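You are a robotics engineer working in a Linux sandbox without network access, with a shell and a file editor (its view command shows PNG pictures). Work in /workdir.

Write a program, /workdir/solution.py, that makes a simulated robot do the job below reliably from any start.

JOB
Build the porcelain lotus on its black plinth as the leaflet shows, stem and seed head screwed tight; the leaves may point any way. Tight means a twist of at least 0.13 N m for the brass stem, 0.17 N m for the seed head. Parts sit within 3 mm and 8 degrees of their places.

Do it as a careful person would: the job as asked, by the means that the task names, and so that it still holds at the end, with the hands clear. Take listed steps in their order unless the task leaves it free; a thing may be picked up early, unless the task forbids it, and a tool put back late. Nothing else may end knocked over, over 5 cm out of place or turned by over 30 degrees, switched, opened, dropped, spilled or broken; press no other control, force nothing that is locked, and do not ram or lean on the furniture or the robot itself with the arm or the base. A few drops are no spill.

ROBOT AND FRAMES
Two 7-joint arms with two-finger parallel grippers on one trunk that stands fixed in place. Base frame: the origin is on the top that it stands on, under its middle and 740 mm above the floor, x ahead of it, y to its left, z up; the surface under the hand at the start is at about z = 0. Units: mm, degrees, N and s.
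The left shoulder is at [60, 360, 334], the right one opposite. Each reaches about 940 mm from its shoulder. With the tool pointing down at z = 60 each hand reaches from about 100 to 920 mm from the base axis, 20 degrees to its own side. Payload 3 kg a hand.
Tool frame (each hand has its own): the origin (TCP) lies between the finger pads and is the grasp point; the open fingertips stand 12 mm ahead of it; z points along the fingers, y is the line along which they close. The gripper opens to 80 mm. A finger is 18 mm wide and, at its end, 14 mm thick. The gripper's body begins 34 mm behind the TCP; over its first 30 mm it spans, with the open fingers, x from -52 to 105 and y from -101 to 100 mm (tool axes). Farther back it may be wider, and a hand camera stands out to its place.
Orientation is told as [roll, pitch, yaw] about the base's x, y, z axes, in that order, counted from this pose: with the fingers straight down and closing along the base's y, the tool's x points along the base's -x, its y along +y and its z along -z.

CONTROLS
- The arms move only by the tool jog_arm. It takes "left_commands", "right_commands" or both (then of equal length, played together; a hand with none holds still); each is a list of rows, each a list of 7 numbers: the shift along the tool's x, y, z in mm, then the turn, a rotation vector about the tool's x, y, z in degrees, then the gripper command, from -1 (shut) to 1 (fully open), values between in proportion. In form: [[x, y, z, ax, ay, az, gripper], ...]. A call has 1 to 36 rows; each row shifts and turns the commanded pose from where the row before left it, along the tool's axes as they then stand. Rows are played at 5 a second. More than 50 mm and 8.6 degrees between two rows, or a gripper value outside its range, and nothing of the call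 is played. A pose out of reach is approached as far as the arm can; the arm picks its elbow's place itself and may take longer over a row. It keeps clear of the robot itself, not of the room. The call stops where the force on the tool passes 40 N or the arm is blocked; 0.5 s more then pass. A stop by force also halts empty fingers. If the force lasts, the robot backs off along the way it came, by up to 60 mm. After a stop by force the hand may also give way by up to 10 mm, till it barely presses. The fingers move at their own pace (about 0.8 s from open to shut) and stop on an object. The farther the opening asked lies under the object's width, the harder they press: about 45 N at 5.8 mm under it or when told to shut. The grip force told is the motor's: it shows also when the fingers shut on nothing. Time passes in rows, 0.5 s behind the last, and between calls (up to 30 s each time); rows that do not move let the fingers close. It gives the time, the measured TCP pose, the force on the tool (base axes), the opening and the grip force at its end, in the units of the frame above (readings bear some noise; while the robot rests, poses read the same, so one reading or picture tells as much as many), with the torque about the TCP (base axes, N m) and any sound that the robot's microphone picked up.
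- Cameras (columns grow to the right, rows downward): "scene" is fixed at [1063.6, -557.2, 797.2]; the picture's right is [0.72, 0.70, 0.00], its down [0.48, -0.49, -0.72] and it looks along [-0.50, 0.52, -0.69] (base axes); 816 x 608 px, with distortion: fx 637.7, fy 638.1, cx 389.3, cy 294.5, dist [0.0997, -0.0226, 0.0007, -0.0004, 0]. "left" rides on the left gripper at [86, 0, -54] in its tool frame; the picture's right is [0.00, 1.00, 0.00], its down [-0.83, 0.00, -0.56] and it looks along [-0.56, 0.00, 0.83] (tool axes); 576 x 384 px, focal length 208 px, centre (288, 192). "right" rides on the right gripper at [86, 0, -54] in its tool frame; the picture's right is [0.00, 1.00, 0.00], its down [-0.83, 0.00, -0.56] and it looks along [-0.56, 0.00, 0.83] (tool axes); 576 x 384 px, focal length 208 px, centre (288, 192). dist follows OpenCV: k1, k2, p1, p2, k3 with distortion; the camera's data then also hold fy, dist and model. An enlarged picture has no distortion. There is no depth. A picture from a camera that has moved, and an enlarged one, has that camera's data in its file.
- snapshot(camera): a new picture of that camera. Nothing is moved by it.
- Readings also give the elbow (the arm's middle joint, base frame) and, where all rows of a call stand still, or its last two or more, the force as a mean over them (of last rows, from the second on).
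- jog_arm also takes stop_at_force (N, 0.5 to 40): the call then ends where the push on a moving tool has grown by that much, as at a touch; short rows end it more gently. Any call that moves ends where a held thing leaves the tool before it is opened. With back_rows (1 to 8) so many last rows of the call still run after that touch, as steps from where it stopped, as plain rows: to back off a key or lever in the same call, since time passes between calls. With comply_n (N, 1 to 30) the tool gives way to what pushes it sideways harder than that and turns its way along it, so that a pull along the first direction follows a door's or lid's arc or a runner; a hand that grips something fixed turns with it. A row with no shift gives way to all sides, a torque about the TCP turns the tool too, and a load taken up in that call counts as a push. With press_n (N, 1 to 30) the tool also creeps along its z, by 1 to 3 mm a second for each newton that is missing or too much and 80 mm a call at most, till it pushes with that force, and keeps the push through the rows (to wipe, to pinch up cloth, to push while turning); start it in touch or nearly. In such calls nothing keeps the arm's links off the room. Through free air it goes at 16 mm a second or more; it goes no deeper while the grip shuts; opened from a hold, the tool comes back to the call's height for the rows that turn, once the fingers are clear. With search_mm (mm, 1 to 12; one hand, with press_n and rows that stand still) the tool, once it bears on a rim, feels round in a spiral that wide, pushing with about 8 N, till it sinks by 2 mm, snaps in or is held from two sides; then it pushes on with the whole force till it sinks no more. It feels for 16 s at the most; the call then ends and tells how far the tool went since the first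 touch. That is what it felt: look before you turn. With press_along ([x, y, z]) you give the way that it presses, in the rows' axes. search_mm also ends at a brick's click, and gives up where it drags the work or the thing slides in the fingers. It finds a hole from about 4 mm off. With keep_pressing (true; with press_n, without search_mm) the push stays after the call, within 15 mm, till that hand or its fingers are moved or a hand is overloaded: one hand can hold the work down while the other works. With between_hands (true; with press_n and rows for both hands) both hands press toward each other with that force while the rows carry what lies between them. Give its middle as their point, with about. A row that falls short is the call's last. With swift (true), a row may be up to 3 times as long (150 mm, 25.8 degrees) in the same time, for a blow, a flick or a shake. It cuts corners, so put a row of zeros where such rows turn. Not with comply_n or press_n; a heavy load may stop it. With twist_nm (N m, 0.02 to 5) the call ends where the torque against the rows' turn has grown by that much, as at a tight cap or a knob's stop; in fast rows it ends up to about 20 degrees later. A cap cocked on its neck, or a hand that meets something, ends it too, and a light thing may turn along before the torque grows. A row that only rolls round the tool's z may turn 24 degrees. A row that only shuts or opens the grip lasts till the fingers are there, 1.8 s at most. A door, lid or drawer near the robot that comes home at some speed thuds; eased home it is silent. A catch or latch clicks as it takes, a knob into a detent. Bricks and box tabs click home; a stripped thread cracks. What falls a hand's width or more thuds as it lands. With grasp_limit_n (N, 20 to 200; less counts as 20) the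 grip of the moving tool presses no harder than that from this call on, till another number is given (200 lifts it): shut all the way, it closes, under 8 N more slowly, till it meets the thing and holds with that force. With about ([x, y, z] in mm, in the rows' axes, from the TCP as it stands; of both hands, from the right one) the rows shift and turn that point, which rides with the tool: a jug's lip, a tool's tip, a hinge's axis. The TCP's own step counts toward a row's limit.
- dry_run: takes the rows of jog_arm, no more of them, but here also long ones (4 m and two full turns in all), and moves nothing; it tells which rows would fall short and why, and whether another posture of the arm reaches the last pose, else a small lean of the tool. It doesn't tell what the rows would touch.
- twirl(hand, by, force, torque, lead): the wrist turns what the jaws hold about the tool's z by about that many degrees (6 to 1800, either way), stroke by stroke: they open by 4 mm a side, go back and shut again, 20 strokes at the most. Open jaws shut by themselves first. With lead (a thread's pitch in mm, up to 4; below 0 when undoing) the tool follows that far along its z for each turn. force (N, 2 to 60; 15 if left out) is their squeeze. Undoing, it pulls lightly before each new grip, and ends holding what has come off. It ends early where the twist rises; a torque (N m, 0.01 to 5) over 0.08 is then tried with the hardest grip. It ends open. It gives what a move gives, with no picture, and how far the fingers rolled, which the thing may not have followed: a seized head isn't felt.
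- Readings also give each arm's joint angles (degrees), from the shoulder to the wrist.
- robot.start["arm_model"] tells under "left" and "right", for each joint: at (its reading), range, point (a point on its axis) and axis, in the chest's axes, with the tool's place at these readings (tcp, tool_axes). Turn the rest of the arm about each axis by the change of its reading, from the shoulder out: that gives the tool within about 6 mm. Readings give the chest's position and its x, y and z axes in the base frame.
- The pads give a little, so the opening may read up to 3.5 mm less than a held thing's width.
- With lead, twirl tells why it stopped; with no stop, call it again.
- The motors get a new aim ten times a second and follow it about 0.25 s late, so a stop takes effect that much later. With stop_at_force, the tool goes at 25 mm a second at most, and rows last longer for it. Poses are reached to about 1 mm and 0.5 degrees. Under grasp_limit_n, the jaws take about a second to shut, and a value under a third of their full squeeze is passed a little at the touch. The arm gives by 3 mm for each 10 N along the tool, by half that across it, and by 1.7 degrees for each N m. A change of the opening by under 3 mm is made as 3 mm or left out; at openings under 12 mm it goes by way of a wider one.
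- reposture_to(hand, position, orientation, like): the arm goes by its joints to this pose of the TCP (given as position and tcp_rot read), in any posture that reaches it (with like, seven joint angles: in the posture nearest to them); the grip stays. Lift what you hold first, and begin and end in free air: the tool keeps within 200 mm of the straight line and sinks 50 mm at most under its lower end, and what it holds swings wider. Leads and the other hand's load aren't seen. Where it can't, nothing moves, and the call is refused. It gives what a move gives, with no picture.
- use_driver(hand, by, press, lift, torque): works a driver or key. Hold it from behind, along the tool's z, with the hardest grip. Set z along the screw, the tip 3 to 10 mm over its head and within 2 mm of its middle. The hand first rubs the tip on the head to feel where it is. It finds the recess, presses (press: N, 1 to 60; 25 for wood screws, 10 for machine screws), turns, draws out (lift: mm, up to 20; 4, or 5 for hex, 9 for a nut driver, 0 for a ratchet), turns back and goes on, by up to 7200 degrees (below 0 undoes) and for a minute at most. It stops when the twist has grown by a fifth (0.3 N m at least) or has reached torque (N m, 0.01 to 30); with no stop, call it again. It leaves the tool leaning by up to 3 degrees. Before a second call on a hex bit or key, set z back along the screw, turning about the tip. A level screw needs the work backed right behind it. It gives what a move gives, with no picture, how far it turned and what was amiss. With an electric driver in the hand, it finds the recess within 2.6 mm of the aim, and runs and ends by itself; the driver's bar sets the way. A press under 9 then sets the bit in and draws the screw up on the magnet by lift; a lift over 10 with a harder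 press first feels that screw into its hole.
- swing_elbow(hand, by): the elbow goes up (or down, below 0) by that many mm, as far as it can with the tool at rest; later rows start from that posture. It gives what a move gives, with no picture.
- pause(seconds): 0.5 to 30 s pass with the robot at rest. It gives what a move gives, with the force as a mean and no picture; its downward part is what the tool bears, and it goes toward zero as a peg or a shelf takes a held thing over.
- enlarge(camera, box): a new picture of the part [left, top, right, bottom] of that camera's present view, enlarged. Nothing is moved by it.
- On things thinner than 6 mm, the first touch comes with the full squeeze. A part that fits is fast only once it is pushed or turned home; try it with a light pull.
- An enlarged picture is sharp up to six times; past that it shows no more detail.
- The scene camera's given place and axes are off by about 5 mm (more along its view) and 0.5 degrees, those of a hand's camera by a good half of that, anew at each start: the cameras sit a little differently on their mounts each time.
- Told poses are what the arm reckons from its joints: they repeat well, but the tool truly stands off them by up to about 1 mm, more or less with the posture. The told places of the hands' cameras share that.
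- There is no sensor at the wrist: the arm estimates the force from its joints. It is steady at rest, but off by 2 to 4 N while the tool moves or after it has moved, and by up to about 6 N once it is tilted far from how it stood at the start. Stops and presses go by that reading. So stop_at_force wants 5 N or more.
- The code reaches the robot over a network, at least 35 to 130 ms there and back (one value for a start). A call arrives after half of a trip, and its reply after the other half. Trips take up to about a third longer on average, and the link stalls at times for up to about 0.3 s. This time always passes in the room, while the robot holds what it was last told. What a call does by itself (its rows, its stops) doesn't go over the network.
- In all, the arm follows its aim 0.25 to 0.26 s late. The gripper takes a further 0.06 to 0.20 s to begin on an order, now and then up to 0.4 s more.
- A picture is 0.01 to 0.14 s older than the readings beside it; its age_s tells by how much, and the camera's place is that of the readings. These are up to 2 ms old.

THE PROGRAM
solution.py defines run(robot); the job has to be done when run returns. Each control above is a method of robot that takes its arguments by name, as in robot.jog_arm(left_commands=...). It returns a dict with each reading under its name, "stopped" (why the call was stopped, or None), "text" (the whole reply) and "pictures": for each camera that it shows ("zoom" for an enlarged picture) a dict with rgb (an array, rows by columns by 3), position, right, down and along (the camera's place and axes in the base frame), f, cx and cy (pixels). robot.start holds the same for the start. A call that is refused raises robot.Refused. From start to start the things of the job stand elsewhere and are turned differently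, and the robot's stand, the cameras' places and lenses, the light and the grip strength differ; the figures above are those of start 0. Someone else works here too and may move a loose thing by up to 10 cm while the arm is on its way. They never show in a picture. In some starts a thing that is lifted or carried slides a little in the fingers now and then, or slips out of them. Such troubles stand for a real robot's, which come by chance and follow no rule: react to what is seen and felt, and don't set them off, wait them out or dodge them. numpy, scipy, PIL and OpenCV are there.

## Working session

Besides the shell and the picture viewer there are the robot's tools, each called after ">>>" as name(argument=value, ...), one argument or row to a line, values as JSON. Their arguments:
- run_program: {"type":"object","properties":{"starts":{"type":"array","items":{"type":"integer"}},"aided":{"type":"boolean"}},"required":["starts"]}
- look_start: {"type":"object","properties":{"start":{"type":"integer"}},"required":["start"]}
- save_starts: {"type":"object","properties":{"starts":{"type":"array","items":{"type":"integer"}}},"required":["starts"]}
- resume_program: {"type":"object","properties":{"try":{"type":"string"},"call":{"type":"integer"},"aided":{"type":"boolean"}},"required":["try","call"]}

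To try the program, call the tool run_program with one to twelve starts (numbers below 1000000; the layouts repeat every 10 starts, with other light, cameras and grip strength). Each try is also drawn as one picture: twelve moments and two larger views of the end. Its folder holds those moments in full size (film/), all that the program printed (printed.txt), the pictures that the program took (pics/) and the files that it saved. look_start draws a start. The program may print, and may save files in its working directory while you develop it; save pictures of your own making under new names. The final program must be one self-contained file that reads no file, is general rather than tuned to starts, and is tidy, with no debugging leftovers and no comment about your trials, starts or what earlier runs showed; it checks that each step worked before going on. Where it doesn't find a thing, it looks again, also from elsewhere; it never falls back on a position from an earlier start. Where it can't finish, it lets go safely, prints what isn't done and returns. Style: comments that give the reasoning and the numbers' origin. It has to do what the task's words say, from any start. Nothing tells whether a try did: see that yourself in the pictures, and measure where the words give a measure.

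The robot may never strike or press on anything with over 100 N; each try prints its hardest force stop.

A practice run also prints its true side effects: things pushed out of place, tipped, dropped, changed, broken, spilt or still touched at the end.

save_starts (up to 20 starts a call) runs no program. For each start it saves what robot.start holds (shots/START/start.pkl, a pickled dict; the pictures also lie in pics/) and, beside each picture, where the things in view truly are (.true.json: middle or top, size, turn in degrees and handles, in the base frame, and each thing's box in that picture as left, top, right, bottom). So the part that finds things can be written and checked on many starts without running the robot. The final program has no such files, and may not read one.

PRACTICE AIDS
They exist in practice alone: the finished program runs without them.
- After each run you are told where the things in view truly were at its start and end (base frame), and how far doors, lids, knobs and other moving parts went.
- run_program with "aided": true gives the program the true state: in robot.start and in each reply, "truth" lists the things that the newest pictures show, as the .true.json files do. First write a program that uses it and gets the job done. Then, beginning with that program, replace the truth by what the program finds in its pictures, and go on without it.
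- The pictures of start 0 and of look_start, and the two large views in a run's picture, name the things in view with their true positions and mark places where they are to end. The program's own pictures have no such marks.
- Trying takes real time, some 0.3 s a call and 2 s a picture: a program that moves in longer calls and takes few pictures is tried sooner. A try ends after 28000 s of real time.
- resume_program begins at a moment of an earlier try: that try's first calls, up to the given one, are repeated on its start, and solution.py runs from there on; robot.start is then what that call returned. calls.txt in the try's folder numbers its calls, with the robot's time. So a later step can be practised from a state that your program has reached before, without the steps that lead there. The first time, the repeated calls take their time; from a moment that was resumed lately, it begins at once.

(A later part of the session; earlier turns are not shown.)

```bash
cd /workdir/work; ls; wc -l src/*.py; cat src/job.py
```

```text
a.png
b.png
base0.py
build.sh
c.png
cal.pkl
cal_plinth.pkl
dat.py
kin.py
leaf.png
lib.py
m0.png
m1.png
mont.py
show.py
side.py
src
src_v1
t_bead.py
t_cal.py
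t_cal2.py
t_find.py
t_head.py
t_lay.py
t_pad.py
t_set.py
t_shape.py
t_st.py
t_sv.py
t_tip.py
   97 src/data1.py
   92 src/dev.py
  149 src/hand.py
  411 src/job.py
  103 src/motion.py
  342 src/parts.py
  162 src/vision.py
   18 src/x_dry.py
   42 src/x_torque.py
 1416 total


# ---------------------------------------------------------------- the job

@dataclass
class Grip:
    height: float           # of the TCP over the part's underside; the fingertips stay off its petals or stalk
    pitches: tuple          # of the hand against the part's axis, best first
    width: float            # what the jaws read on it
    opening: float          # for the approach
    force: float = 200      # no limit


FIRM = 32       # N; the pads then slip on the stem's foot or the seed head at about twice the twist asked for
# At a pitch of 40 degrees the stem passes the palm, so low parts can be brought near their seats.
GRIPS = {STEM: Grip(155, (0, 40), 8, 30), BEAD: Grip(17.5, (40, 25, 0), 17, 32),
         LARGE_LEAF: Grip(17.5, (40, 25, 0), 17, 32), SMALL_LEAF: Grip(17.5, (40, 25, 0), 17, 32),
         SEPALS: Grip(17.5, (0, 15, 30), 17, 26), WIDEST: Grip(20.5, (0, 14), 17, 25),
         WIDE: Grip(20.5, (0, 14), 17, 25), NARROW: Grip(22.5, (0, 14), 17, 24),
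         SMALLEST: Grip(26, (0, 20), 57, 70, 20),       # too tight for fingers inside: by two opposite tips
         SEED_HEAD: Grip(24, (0, 40), 26, 40, FIRM)}

ORDER = (STEM, BEAD, LARGE_LEAF, BEAD, SMALL_LEAF, BEAD, SEPALS, WIDEST, WIDE, NARROW, SMALLEST, SEED_HEAD)
PETAL_YAWS = {SEPALS: 90, WIDEST: 0, WIDE: 22.5, NARROW: 90, SMALLEST: 0}      # the leaflet's view from above
DRAG = {SEPALS: 0, WIDEST: 0, WIDE: 0, NARROW: 0, SMALLEST: 0}
TURNS, LEAD = {STEM: 4, SEED_HEAD: 6}, 1.25        # from resting on the thread to its stop; M8
FIRST_TURN = 45     # degrees that make a thread catch, so that the part can be let go
TIP_TOP = PLINTH_TOP + STEM_LENGTH
SURE = 0.4          # a part that is there scores 0.45 to 0.9, a wrong guess under 0.35
PECKS = [0 * UP] * 2 + [r * heading(a) for r in (1.2, 2.4) for a in range(0, 360, 60)]


class Lotus:
    def __init__(self, robot):
        self.hands = [Hand(robot, 'right'), Hand(robot, 'left')]
        self.plinth, self.stack = None, []      # the stack holds the parts that sit, in the plinth's frame

    def other(self, hand):
        return self.hands[hand is self.hands[0]]

    @property
    def level(self):
        """The height at which the next part belongs."""
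        return PLINTH_TOP + sum(kind.height for kind in self.stack)

    # ------------------------------------------------ finding

    def fit_plinth(self, view, near, within):
        """Updates the plinth's pose from a view from the side, where the flower hides little of it."""
        places = near * [1, 1, 0] + grid(steps(within, 3), steps(within, 3), [0])[:, None]
        place, axes = best_pose(PLINTH.shape[::2], [view], places, spins(90, 4), 2.5)
        plinth = Part(PLINTH, *refine(PLINTH.shape, [view], place, axes, FLAT, UP, (4, 3, 2, 1.5, 1, 1)))
        if plinth.score([view]) > SURE:
            self.plinth = plinth
        return self.plinth is plinth

    def find_plinth(self, hand, survey):
        return any(self.fit_plinth(hand.zoom(spot, 110), spot, 30) for _, spot in survey.spots(PLINTH)[:2])

    def surveys(self, lookout):
        """What both hands see from this lookout."""
        for hand in self.hands:
            hand.to_lookout()
        surveys = {}
        for hand in self.hands:
            hand.to_lookout(lookout)
            surveys[hand] = hand.survey()
        return surveys

    def find(self, kind):
        """Such a part, the hand on its side, and that hand's survey."""
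        for lookout in LOOKOUTS:
            surveys = self.surveys(lookout)
            if not any(self.find_plinth(*pair) for pair in surveys.items()):
                continue
            spots = [(merit, spot, hand) for hand in self.hands for merit, spot in surveys[hand].spots(kind)
                     if (spot - self.plinth.place)[1] * hand.side > -20]
            for _, spot, hand in sorted(spots, key=lambda found: -found[0]):
                if self.on_flower(spot, surveys[hand].view.eye):
                    continue
                self.other(hand).to_lookout()
                points = [spot, spot + UP * kind.top] if kind is STEM else spot
                views = hand.stereo(points, kind.reach + 22 - 0.5 * kind.size * (kind in LEAVES))
                score, part = recognise(kind, views, spot, surveys[hand].table)
                if score > SURE and np.hypot(*(part.place - self.plinth.place)[:2]) > 12:
                    return hand, part, surveys[hand]
        raise Setback(f'no {kind.name} is to be seen')

    def on_flower(self, spot, eye):
        """Whether the line of sight to this spot passes the parts that are on the stem."""
        sight = np.linspace(spot, eye, 60)
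        sight = sight[sight[:, 2] < self.level]
        return len(self.stack) > 1 and np.hypot(*(sight - self.plinth.place)[:, :2].T).min() < 30

    # ------------------------------------------------ picking up

    def grasps(self, part):
        """TCP poses that hold the part so that it can go on the stem, each with a cost."""
        grip, kind = GRIPS[part.kind], part.kind
        if part.tilt > 60:      # a bead on its side: from above, with its bore along the tool's x
            yaw = np.degrees(np.arctan2(part.axes[1, 2], part.axes[0, 2]))
            return [(0, part.at(9) + 3 * UP, attitude(yaw + way)) for way in (0, 180)]
        yaws = (part.yaw + steps(30, 10) if kind in LEAVES else           # the blade lies under the hand
                part.yaw + np.arange(30, 360, 60) if kind is SMALLEST else np.arange(0, 360, 10))
        return [(100 * rank + 0.6 * abs(yaw - part.yaw) * (kind in LEAVES),
                 part.at(grip.height + 0.14 * max(pitch - grip.pitches[0], 0) * (kind in PETAL_YAWS)),
                 righting(UP, part.axes[:, 2]) @ attitude(yaw, pitch))
                for rank, pitch in enumerate(grip.pitches) for yaw in yaws]

    def choose_grasp(self, hand, part, survey, avoid):
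        """The grasp in reach whose way in and out is the clearest, with the wrist well inside its range."""
        points, choices = hand_points(GRIPS[part.kind].opening), []
        for cost, p, R in self.grasps(part):
            way = p + np.array([0 * UP, -20 * R[:, 2], -60 * R[:, 2], 90 * UP])
            body = way[:, None] + points @ R.T
            radius, z = np.hypot(*(body - self.plinth.place)[..., :2].T), body[..., 2].T
            flower = np.sum((z < TIP_TOP + 15) & (radius < np.where(z < 125, 115, 75))) * bool(self.stack)
            yaw, lean = hand.split(R)
            bearing = np.degrees(np.arctan2(p[1] - 360 * hand.side, p[0] - 60))        # from the shoulder
            wrist = way[2] * [1, 1, 0] + TRAVEL * UP - 210 * R[:, 2] - [60, 360 * hand.side, 334]
            strain = 100 * (max(abs(yaw - bearing + 45 * hand.side) - 140, 0)          # joint 7: 164 either way
                            + max(np.linalg.norm(wrist) - 735, 0))                     # stretched at 780
            cost += survey.crowding(body, part).sum() + 50 * flower + strain
            cost += 0.2 * abs(yaw - 0.8 * np.linalg.norm(lean) * hand.side)
            cost += 300 * sum(abs(wrap(yaw - before)) < 15 for before in avoid)
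            choices.append((cost, p, R))
        for _, p, R in sorted(choices, key=lambda choice: choice[0]):
            before = p - 60 * R[:, 2]
            if hand.reaches((aloft(before), R), (before, R), (p, R), (aloft(p), R)):
                return p, R
        raise Setback(f'the {part.kind.name} is out of reach')

    def pick_up(self, hand, part, survey, avoid):
        kind, grip = part.kind, GRIPS[part.kind]
        p, R = self.choose_grasp(hand, part, survey, avoid)
        avoid.append(hand.split(R)[0])
        hand.opening = grip.opening
        before = p - 60 * R[:, 2]
        hand.move((aloft(before), R))
        hand.move((before, R))

        view = hand.zoom(part.points, 10)        # someone may have moved it meanwhile
        place, _ = best_pose(kind.shape, [view], part.place + grid(steps(6, 1), steps(6, 1), [0]), part.axes, 1)
        seen = Part(kind, *refine(kind.shape, [view], place, part.axes, FLAT, UP if kind.period else ()))
        if seen.score([view]) < SURE:
            raise Setback(f'the {kind.name} is no longer where it was')
        p = p + seen.place - part.place
        hand.move((p - 35 * R[:, 2], R))
        if not (hand.go((p - 3 * R[:, 2], R), stop_at_force=10) and hand.settle(p, R)):
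            hand.go((before, R), step=20)
            raise Setback(f'something is in the way to the {kind.name}')

        hand.grip(0, grasp_limit_n=grip.force)
        if abs(hand.width - grip.width) > 4:
            hand.let_go()
            raise Setback(f'the jaws did not close on the {kind.name}')
        if seen.tilt > 60 and seen.axes[:, 2] @ R[:, 0] < 0:       # a bead's two ends are alike
            seen = Part(kind, seen.at(kind.height), seen.axes @ turn([1, 0, 0], 180))
        hand.held, hand.source = seen.seen_from(hand.p, hand.R), (hand.p, hand.R)
        hand.held.place[1] -= hand.held.at(min(grip.height, kind.top))[1]      # the jaws centre it
        hand.move((hand.p + 20 * UP, hand.R), step=10)
        hand.rise()

    def put_back(self, hand):
        """Sets the held part down where it came from; the stem, whose peg is hard to meet, on the plinth."""
        p, R = hand.source
        if hand.held.kind is STEM:
            R = hand.upright(0)
            p = self.plinth.at(PLINTH_TOP - 5) + [0, 33 * hand.side, 0] - R @ hand.held.place
        hand.rise()
        hand.move((aloft(p), R))
        hand.move((p + 35 * UP, R))
        for _ in range(3):
            if hand.go((p, R), stop_at_force=7) or 'blocked' not in hand.reply['stopped']:
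                break
        hand.let_go()

    # ------------------------------------------------ threading

    def threading_axes(self, hand):
        """Tool axes that hold the part upright and turned as it is to sit. The leaves point ahead,
        which leaves both sides free for a hand to hold the plinth."""
        kind, axis = hand.held.kind, hand.held.axes[:, 2]
        yaw = 0.8 * np.degrees(np.arctan2(axis[0], -axis[2])) * hand.side      # a leaning hand comes from its own side
        if kind in LEAVES or kind in PETAL_YAWS:
            wanted = 0 if kind in LEAVES else wrap(self.plinth.yaw, 90) + PETAL_YAWS[kind] + DRAG[kind]
            yaw += wrap(wanted - hand.held.moved(0, hand.upright(yaw)).yaw, kind.period)
        return hand.upright(yaw)

    def sight_post(self, hand):
        """The foot of the upright through the stud or the stem's tip, as this hand sees it."""
        shape, base = (TIP, PLINTH_TOP * UP) if self.stack else (STUD, 0 * UP)
        view = hand.zoom(self.plinth.place + base + shape[0, 2] * UP, 22)
        places = self.plinth.place + base + grid(steps(8, 0.8), steps(8, 0.8), [0])
        place, axes = refine(shape, [view], *best_pose(shape, [view], places, LEVEL, 0.7), FLAT, reaches=(1, 1, 0.6, 0.4))
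        if scores(shape, [view], place[None], LEVEL, 0.3)[0] > SURE:
            return place - base

    def approach(self, hand, top):
        """Looks at the post from 60 mm aside, where the held part does not hide it, then hovers over it."""
        for lookout in LOOKOUTS:
            R = self.threading_axes(hand)
            yaw, lean = hand.split(R)
            aside, steep = 60 * heading(yaw), attitude(yaw, min(np.linalg.norm(lean), 40))
            hand.move((aloft(self.plinth.place + aside), steep))
            hand.look_in_hand()
            hover = (top + 12) * UP - R @ hand.held.place
            hand.move((self.plinth.place + aside + hover, steep))
            post = self.sight_post(hand)
            if post is not None:
                self.plinth.place = post
                hand.move((post + hover, R))
                return
            hand.rise()         # the plinth may have been moved
            hand.move((np.array([500, 330 * hand.side, TRAVEL + 60]), steep))
            self.other(hand).to_lookout(lookout)
            self.find_plinth(self.other(hand), self.other(hand).survey())
            self.other(hand).to_lookout()
        raise Setback('the top of the stem is not to be seen')

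    def feel_foot(self, hand):
        """Touches the stud beside the foot's hole, which tells how far the stem hangs from the hand."""
        p, R = hand.p, hand.R
        hand.move((p + 6.5 * R[:, 1], R))
        if not hand.go((hand.p - 22 * UP, R), stop_at_force=7):
            hand.held.place = hand.held.at(STUD_TOP - hand.held.moved(hand.p, hand.R).place[2])
        hand.move((hand.p + 8 * UP, R), (p * [1, 1, 0] + (hand.p[2] + 8) * UP, R))

    def lowest_base(self, hand):
        """How low the held part can be brought: onto its seat, unless the stem's tip meets the
        hand or the hand meets the parts below before that."""
        kind = hand.held.kind
        if kind in TURNS:
            return self.level + TURNS[kind] * LEAD - 0.5 * (kind is SEED_HEAD)
        body = (hand_points(hand.width) - hand.held.place) @ hand.held.axes
        radius, tops = np.hypot(body[:, 0], body[:, 1]), self.level + self.stack[-1].top - self.stack[-1].height
        return max(self.level, tops + 4 - body[radius > kind.size, 2].min(), TIP_TOP + 4 - body[radius < 6, 2].min(initial=TIP_TOP))

    def thread(self, hand):
        """Brings the held part down over the stud or the stem. A thread takes it only from about
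        1 mm off, so after a miss the hand tries around the place that it sees."""
        kind = hand.held.kind
        top = TIP_TOP if self.stack else STUD_TOP
        for offset in PECKS:
            self.approach(hand, top)
            if kind is STEM:
                self.feel_foot(hand)
            hand.look_in_hand()
            R = self.threading_axes(hand)
            p, lowest = self.plinth.place + offset - R @ hand.held.place, self.lowest_base(hand)
            hand.settle(p + (top + 3) * UP, R)
            if kind in TURNS:
                hand.go((p + (lowest - 3) * UP, R), stop_at_force=7)
            else:
                hand.go((p + lowest * UP, R), stop_at_force=10)
            if hand.held.moved(hand.p, hand.R).place[2] < max((top + lowest) / 2, top - 9):
                return
            hand.move((p + (top + 12) * UP, R), step=10)
        raise Setback(f'the {kind.name} does not go on')

    def put_on(self, kind, avoid):
        """Fetches such a part and leaves it on the stem. Gives the hand that did it."""
        hand, part, survey = self.find(kind)
        self.pick_up(hand, part, survey, avoid)
        self.thread(hand)
        if kind in TURNS:
            self.plinth.place = hand.held.moved(hand.p, hand.R).at(GRIPS[kind].height) * [1, 1, 0]
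            hand.swivel(self.plinth.place, FIRST_TURN, FIRST_TURN * LEAD / 360)
        hand.let_go()
        return hand

    def side_view(self, hand, kind):
        """A view of the plinth and the stem, in which heights show against the plinth."""
        R = turn([1, 0, 0], -30 * hand.side) @ attitude(0, 20)
        hand.opening = 80.0
        hand.move((self.plinth.place + [-20, 230 * hand.side, 370] - R @ hand.lens_place, R))
        wanted = Part(kind, self.plinth.at(self.level), np.eye(3))
        return hand.zoom(np.vstack([self.plinth.points, wanted.points, wanted.at(kind.top + 25)]), 12)

    def inspect(self, hand, kind):
        """The pose of such a part on the stem; None if neither hand sees it there."""
        for hand in (hand, self.other(hand)):
            self.other(hand).to_lookout()
            view = self.side_view(hand, kind)
            if not self.fit_plinth(view, self.plinth.place, 12):
                any(self.find_plinth(*pair) for pair in self.surveys(LOOKOUTS[0]).items())
                continue
            heights = np.arange(self.level - 6, self.level + 14 if kind in TURNS else TIP_TOP, 1.5)
            places = self.plinth.place + grid(steps(1, 1), [0], heights)[:, None]
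            place, axes = best_pose(kind.shape[::2], [view], places, spins(kind.period, 4), 1.2)
            part = Part(kind, *refine(kind.shape, [view], place, axes, np.eye(3)[::2], UP if kind.period else ()))
            if part.score([view]) > SURE:
                return part

    # ------------------------------------------------ screwing

    def hold_plinth(self, hand):
        """The plinth is loose and would turn along. Both fingertips press on it, far apart, with the
        hand lying low under the other one: near the middle, or as near as the petals let the camera."""
        yaw, near = 65 * hand.side + wrap(self.plinth.yaw - 65 * hand.side, 90), 55 if self.stack else 28
        hand.opening = 68.0
        hand.move(*[(self.plinth.at(z) + r * heading(yaw), attitude(yaw, 69)) for r, z in ((150, 200), (90, 80), (near, 50))])
        hand.play([[0] * 6] * 6, press_n=22, press_along=[float(v) for v in -UP @ hand.R], keep_pressing=True)

    def stroke(self, hand, part, degrees, sink):
        """Grips the part from above, turns it, and looks where it then stands."""
        grip, R = GRIPS[part.kind], attitude(135 - 85 * hand.side)      # 270 degrees from joint 7's other end
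        hand.settle(part.at(grip.height), R)
        hand.grip(0, grasp_limit_n=FIRM)
        if abs(hand.width - grip.width) > 4:
            raise Setback(f'the jaws did not close on the {part.kind.name}')
        hand.roll(degrees, sink)
        hand.grip(grip.width + 14)
        hand.roll(-degrees)
        return hand.look_at(Part(part.kind, part.at(-sink), part.axes))

    def screw(self, hand, kind, height):
        """Screws the part down by this height, and then tight."""
        helper, grip, R = self.other(hand), GRIPS[kind], attitude(135 - 85 * hand.side)
        self.hold_plinth(helper)
        part = Part(kind, self.plinth.at(self.level + height), np.eye(3))
        hand.opening = grip.width + 14
        hand.move((aloft(part.place) + 10 * UP, R))
        hand.move((part.at(grip.height), R), stop_at_force=10)
        part = hand.look_at(part)
        count = int(np.ceil((360 * height / LEAD + 25) / 270))
        for _ in range(count):
            part = self.stroke(hand, part, (360 * height / LEAD + 25) / count, height / count)
        if kind is STEM:
            hand.rise()
            self.tighten_foot(hand, part.place * [1, 1, 0])
        else:
            self.tighten_head(hand, part)
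            hand.rise()
        helper.move((helper.p + 12 * UP, helper.R))
        helper.let_go()

    def tighten_foot(self, hand, post):
        """The pads slip on the 8 mm rod at about the twist asked for; on the 24 mm foot they give more."""
        yaw = 90 * hand.side + 12
        R = attitude(yaw, 68)
        p, back = post + (PLINTH_TOP + 16) * UP + 6.5 * heading(yaw), 45 * heading(yaw)
        hand.opening = 36.0
        hand.move((aloft(p + 2.7 * back), R), (p + back + 40 * UP, R), (p + back, R))
        for _ in range(3):
            hand.settle(p, R)
            hand.grip(0, grasp_limit_n=FIRM)
            if abs(hand.width - 24) > 4:
                raise Setback("the jaws did not close on the stem's foot")
            hand.swivel(post, 24)
            hand.grip(36)
        hand.move((p, R), (p + back, R), (p + back + 40 * UP, R), (aloft(p + 2.7 * back), R))

    def tighten_head(self, hand, head):
        """The wrist's torque is too rough a gauge. The head is tight, and the stem with it, once
        the seeds stand still while the pads slip round it."""
        for _ in range(10):
            before, head = head, self.stroke(hand, head, 25, 0)
            if abs(wrap(head.yaw - before.yaw, SEED_HEAD.period)) < 3:
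                return
            if abs(wrap(head.yaw - before.yaw + 25, SEED_HEAD.period)) < 5:       # it still runs free
                head = self.stroke(hand, head, 270, 0.5)
        raise Setback('the seed head does not come tight')

    # ------------------------------------------------ the whole

    def add(self, kind):
        """Puts the next part on. After each attempt, what is seen on the stem decides how to go on."""
        hand, part, avoid = self.hands[0], None, []
        for _ in range(6):
            done = kind not in TURNS
            try:
                if part is None:
                    hand = self.put_on(kind, avoid)
                if kind in TURNS:
                    height = part.place[2] - self.level + 1 if part else (TURNS[kind] - FIRST_TURN / 360) * LEAD
                    self.screw(hand, kind, max(height, 0))
                    done = True
            except Setback as setback:
                print(setback)
                self.clear_hands()
            part = self.inspect(hand, kind)
            if done and part and abs(part.place[2] - self.level) < 4:
                return self.stack.append(kind)
        raise Setback(f'the {kind.name} could not be brought to its place')

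    def clear_hands(self):
        for hand in self.hands:
            if hand.held is not None and hand.width > 3:
                self.put_back(hand)
            hand.held = None
            if hand.p[2] < TRAVEL - 5:
                hand.let_go()
        for hand in self.hands:
            hand.to_lookout()

    def build(self):
        for hand in self.hands:
            hand.calibrate()
        for kind in ORDER:
            self.add(kind)
        self.clear_hands()


def run(robot):
    lotus = Lotus(robot)
    try:
        lotus.build()
    except (Setback, robot.Refused) as reason:
        print('Stopped:', reason)
        print('Not done:', ', '.join(kind.name for kind in ORDER[len(lotus.stack):]))
```

```bash
cd /workdir/work; cat src/motion.py src/hand.py
```

```text
from dataclasses import dataclass

import numpy as np
import cv2
from scipy.spatial.transform import Rotation

UP = np.array([0.0, 0.0, 1.0])
DOWNWARD = np.diag([-1.0, 1.0, -1.0])       # the tool's axes at roll = pitch = yaw = 0


def turn(axis, degrees):
    return Rotation.from_rotvec(np.radians(degrees) * np.asarray(axis, float)).as_matrix()


def heading(degrees):
    """The level unit vector at this angle from the base's x."""
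    return np.array([np.cos(np.radians(degrees)), np.sin(np.radians(degrees)), 0.0])


def wrap(angle, period=360.0):
    return (angle + period / 2) % period - period / 2


def righting(a, b):
    """The least rotation that turns direction a into direction b."""
    axis = np.cross(a, b)
    return turn(axis / (np.linalg.norm(axis) + 1e-12), np.degrees(np.arctan2(np.linalg.norm(axis), a @ b)))


def attitude(yaw, pitch=0.0):
    """Tool axes. With pitch > 0 the hand comes in from heading(yaw), camera on top."""
    return turn(UP, yaw) @ turn([0, 1, 0], pitch) @ DOWNWARD


class Arm:
    def __init__(self, robot, name):
        self.robot, self.name = robot, name
        self.side = 1 if name == 'left' else -1
        self.opening = 80.0
        self.read(robot.start)

    def read(self, reply):
        self.reply = reply
        self.p = np.array(reply[self.name + '_position'], float)
        self.R = Rotation.from_euler('xyz', reply[self.name + '_tcp_rot'], degrees=True).as_matrix() @ DOWNWARD
        self.width = reply[self.name + '_width']

    def commands(self, rows):
        return {self.name + '_commands': [[float(v) for v in (*row, self.opening / 40 - 1)] for row in rows]}

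    def play(self, rows, **options):
        """Plays rows of shift and turn; tells whether all of them ran."""
        for i in range(0, len(rows), 36):
            self.read(self.robot.jog_arm(**self.commands(rows[i:i + 36]), **options))
            if self.reply['stopped']:
                return False
        return True

    def split(self, R):
        """Yaw and lean of the tool. The yaw is counted within the last joint's range, whose
        middle lies about 75 degrees toward the other arm."""
        x, y, z, w = Rotation.from_matrix(R @ DOWNWARD).as_quat()
        middle = -75 * self.side
        yaw = middle + wrap(2 * np.degrees(np.arctan2(z, w)) - middle)
        return yaw, Rotation.from_matrix(turn(UP, -yaw) @ R @ DOWNWARD).as_rotvec(degrees=True)

    def rows(self, poses, step, swing):
        """Straight lines through the poses (position, axes), at most `step` mm and `swing` degrees a row."""
        rows, p, R = [], self.p, self.R
        for goal_p, goal_R in poses:
            start, (yaw0, lean0), (yaw1, lean1) = p, self.split(R), self.split(goal_R)
            angle = np.hypot(yaw1 - yaw0, np.linalg.norm(lean1 - lean0))
            count = int(max(np.linalg.norm(goal_p - start) / step, angle / swing)) + 1
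            for f in np.arange(1, count + 1) / count:
                next_p = start + f * (goal_p - start)
                next_R = turn(UP, yaw0 + f * (yaw1 - yaw0)) @ turn(lean0 + f * (lean1 - lean0), 1) @ DOWNWARD
                rows.append([*(R.T @ (next_p - p)), *Rotation.from_matrix(R.T @ next_R).as_rotvec(degrees=True)])
                p, R = next_p, next_R
        return rows

    def go(self, *poses, step=45.0, **options):
        return self.play(self.rows(poses, step, 8), **options)

    def reaches(self, *poses):
        return 'every row is in reach' in self.robot.dry_run(**self.commands(self.rows(poses, 120, 24)))['text']

    def settle(self, p, R):
        """A long move ends about 1 mm off; short ones take most of that away."""
        for _ in range(3):
            if not self.go((p, R)):
                return False
            if np.linalg.norm(self.p - p) < 0.45:
                break
        return True

    def grip(self, opening, **options):
        self.opening = float(np.clip(opening, 0, 80))
        self.play([[0] * 6], **options)

    def roll(self, degrees, advance=0.0):
        """Turns about the tool's z (clockwise from above) while advancing along it."""
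        count = int(abs(degrees) / 23.5) + 1
        return self.play([[0, 0, advance / count, 0, 0, degrees / count]] * count)


# ---------------------------------------------------------------- a hand with its camera

class Setback(Exception):
    """A step did not work."""


def hand_points(opening):
    """Points that fill the hand (tool frame), from boxes measured on its pictures."""
    w = opening / 2
    boxes = [((-9, 9), (w, w + 14), (-10, 9)), ((-9, 9), (w + 4, w + 28), (-35, -10)),      # finger
             ((-18, 18), (0, 101), (-107, -35)), ((-52, -18), (0, 17), (-81, -44)),         # palm, box on its back
             ((-40, 40), (0, 40), (-200, -107)), ((80, 108), (0, 13), (-80, -50))]          # wrist, camera
    stalk = np.linspace([29, 0, -88], [80, 0, -67], 20)
    half = np.vstack([stalk] + [grid(*[np.linspace(a, b, int((b - a) / 6) + 2) for a, b in box]) for box in boxes])
    return np.vstack([half, half * [1, -1, 1]])


TRAVEL = 255.0      # TCP height that carries any part over the stem's tip (211) and the stem over any part
LOOKOUTS = [(500, 330, 470, 22), (400, 330, 430, 34), (600, 330, 380, 16), (480, 520, 400, 22), (480, 150, 400, 22)]


def aloft(point):
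    return point * [1, 1, 0] + TRAVEL * UP


class Hand(Arm):
    """A lookout is a camera place (x, y on the hand's own side, z) and the hand's pitch. The
    first one shows that whole side of the table and is out of the other hand's way."""

    def __init__(self, robot, name):
        super().__init__(robot, name)
        self.mount, self.held = np.zeros(6), None
        told = View(robot.start['pictures'][name], self.mount)
        self.lens_place, self.lens_axes = self.R.T @ (told.eye - self.p), self.R.T @ told.axes
        self.f, self.centre = told.f, told.centre

    def move(self, *poses, **options):
        """As go, but it has to arrive. After a press, or with the arm folded up, a call may end short."""
        for _ in range(3):
            if not self.go(*poses, **options) and 'blocked' not in self.reply['stopped']:
                break
            if np.linalg.norm(self.p - poses[-1][0]) < 4:
                return
            if not self.reply['stopped']:
                poses = poses[-1:]
        raise Setback(f'the {self.name} hand did not get through: {self.reply["stopped"]}')

    def camera_at(self, place, pitch):
        R = attitude(0, pitch)
        return place - R @ self.lens_place, R

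    def to_lookout(self, lookout=LOOKOUTS[0]):
        x, y, z, pitch = lookout
        pose = self.camera_at(np.array([x, y * self.side, z]), pitch)
        if np.linalg.norm(pose[0] - self.p) > 5:
            self.opening = 80.0
            self.move(pose)

    def picture(self, box=None):
        """The camera's picture, whole or enlarged. Its told place gives the tool's pose anew."""
        if box is None:
            picture = self.robot.snapshot(camera=self.name)['pictures'][self.name]
        else:
            picture = self.robot.enlarge(camera=self.name, box=[int(v) for v in box])['pictures']['zoom']
        self.R = np.column_stack([picture['right'], picture['down'], picture['along']]) @ self.lens_axes.T
        self.p = picture['position'] - self.R @ self.lens_place
        return picture

    def calibrate(self):
        for lookout in LOOKOUTS:
            self.to_lookout(lookout)
            self.mount, score = mount_error(self.picture([144, 192, 432, 384]), self.p, self.R, self.opening)
            if score > 0.6:
                return
        raise Setback(f'the {self.name} camera does not show its fingers')

    def survey(self):
        return Survey(View(self.picture(), self.mount))

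    def zoom(self, points, margin):
        """An enlarged view of these points and so many mm around them."""
        around = np.reshape(points, (-1, 1, 3)) + margin * np.vstack([np.eye(3), -np.eye(3)])
        q = ((around.reshape(-1, 3) - self.p) @ self.R - self.lens_place) @ self.lens_axes - self.mount[:3]
        pixels = self.centre + self.f * q[:, :2] / np.maximum(q[:, 2:], 1)
        low, high = pixels.min(0), pixels.max(0)
        half = np.clip(np.ceil(max((high - low) / [6, 4])), 16, 96) * np.array([3, 2])      # from 1 to 6 times
        middle = np.clip(np.round((low + high) / 2), half, [576, 384] - half)
        return View(self.picture([*(middle - half), *(middle + half)]), self.mount)

    def stereo(self, points, margin):
        """Two views from 140 mm apart, with the fingers at travelling height. The arm cannot fold
        to bring the camera nearer than x = 340, so from there it looks back."""
        x, y, _ = np.reshape(points, (-1, 3)).mean(0)
        views, pitch = [], np.interp(x, [290, 390], [45, 20])
        for dy in (70, -70) if self.p[1] > y else (-70, 70):
            self.move(self.camera_at(np.array([max(x - 50, 340), y + dy, TRAVEL + 95]), pitch))
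            views.append(self.zoom(points, margin))
        return views

    def rise(self):
        """Straight up to travelling height."""
        if self.p[2] < TRAVEL - 5:
            self.move((aloft(self.p), self.R))

    def let_go(self):
        """Opens by 4 mm a side and draws back along the fingers."""
        self.grip(self.width + 8)
        self.held = None
        self.move((self.p - 40 * self.R[:, 2], self.R), step=25)
        self.rise()

    def swivel(self, centre, degrees, advance=0.0):
        """Turns clockwise (from above) about the upright through centre, sinking by advance."""
        fractions = np.linspace(0, 1, int(degrees / 7.5) + 2)[1:]
        return self.go(*[(centre + turn(UP, -f * degrees) @ (self.p - centre) - f * advance * UP,
                          turn(UP, -f * degrees) @ self.R) for f in fractions])

    def look_in_hand(self):
        """Finds how the held part sits now: it may have slid or turned between the pads."""
        kind = self.held.kind
        if self.width < GRIPS[kind].width - 5:
            self.held = None
            raise Setback(f'the {kind.name} slipped out')
        was = self.held.moved(self.p, self.R)
        view = self.zoom(was.points, 8)
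        part = stem_in_hand(view, was, self.p, self.R) if kind is STEM else part_in_hand(view, was, self.p, self.R)
        if part.score([view]) < SURE:
            raise Setback(f'the {kind.name} cannot be made out in the hand')
        self.held = part.seen_from(self.p, self.R)

    def look_at(self, near):
        """An upright part that stands within 5 mm of this one, at any yaw."""
        kind, view = near.kind, self.zoom(near.points, 8)
        places = near.place + grid(steps(5, 1), steps(5, 1), [0])[:, None]
        place, axes = best_pose(kind.shape[::2], [view], places, spins(kind.period, 4), 1)
        part = Part(kind, *refine(kind.shape, [view], place, axes, np.eye(3), UP if kind.period else ()))
        if part.score([view]) < SURE:
            raise Setback(f'the {kind.name} is no longer where it was')
        return part

    def upright(self, yaw):
        """Tool axes near this yaw that hold the part upright."""
        axis = self.held.axes[:, 2]
        if axis[2] < -np.cos(np.radians(1.5)):      # within what the fit can tell
            return attitude(yaw)
        R = attitude(yaw, np.degrees(np.arctan2(axis[0], -axis[2])))
        return righting(R @ axis, UP) @ R
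```

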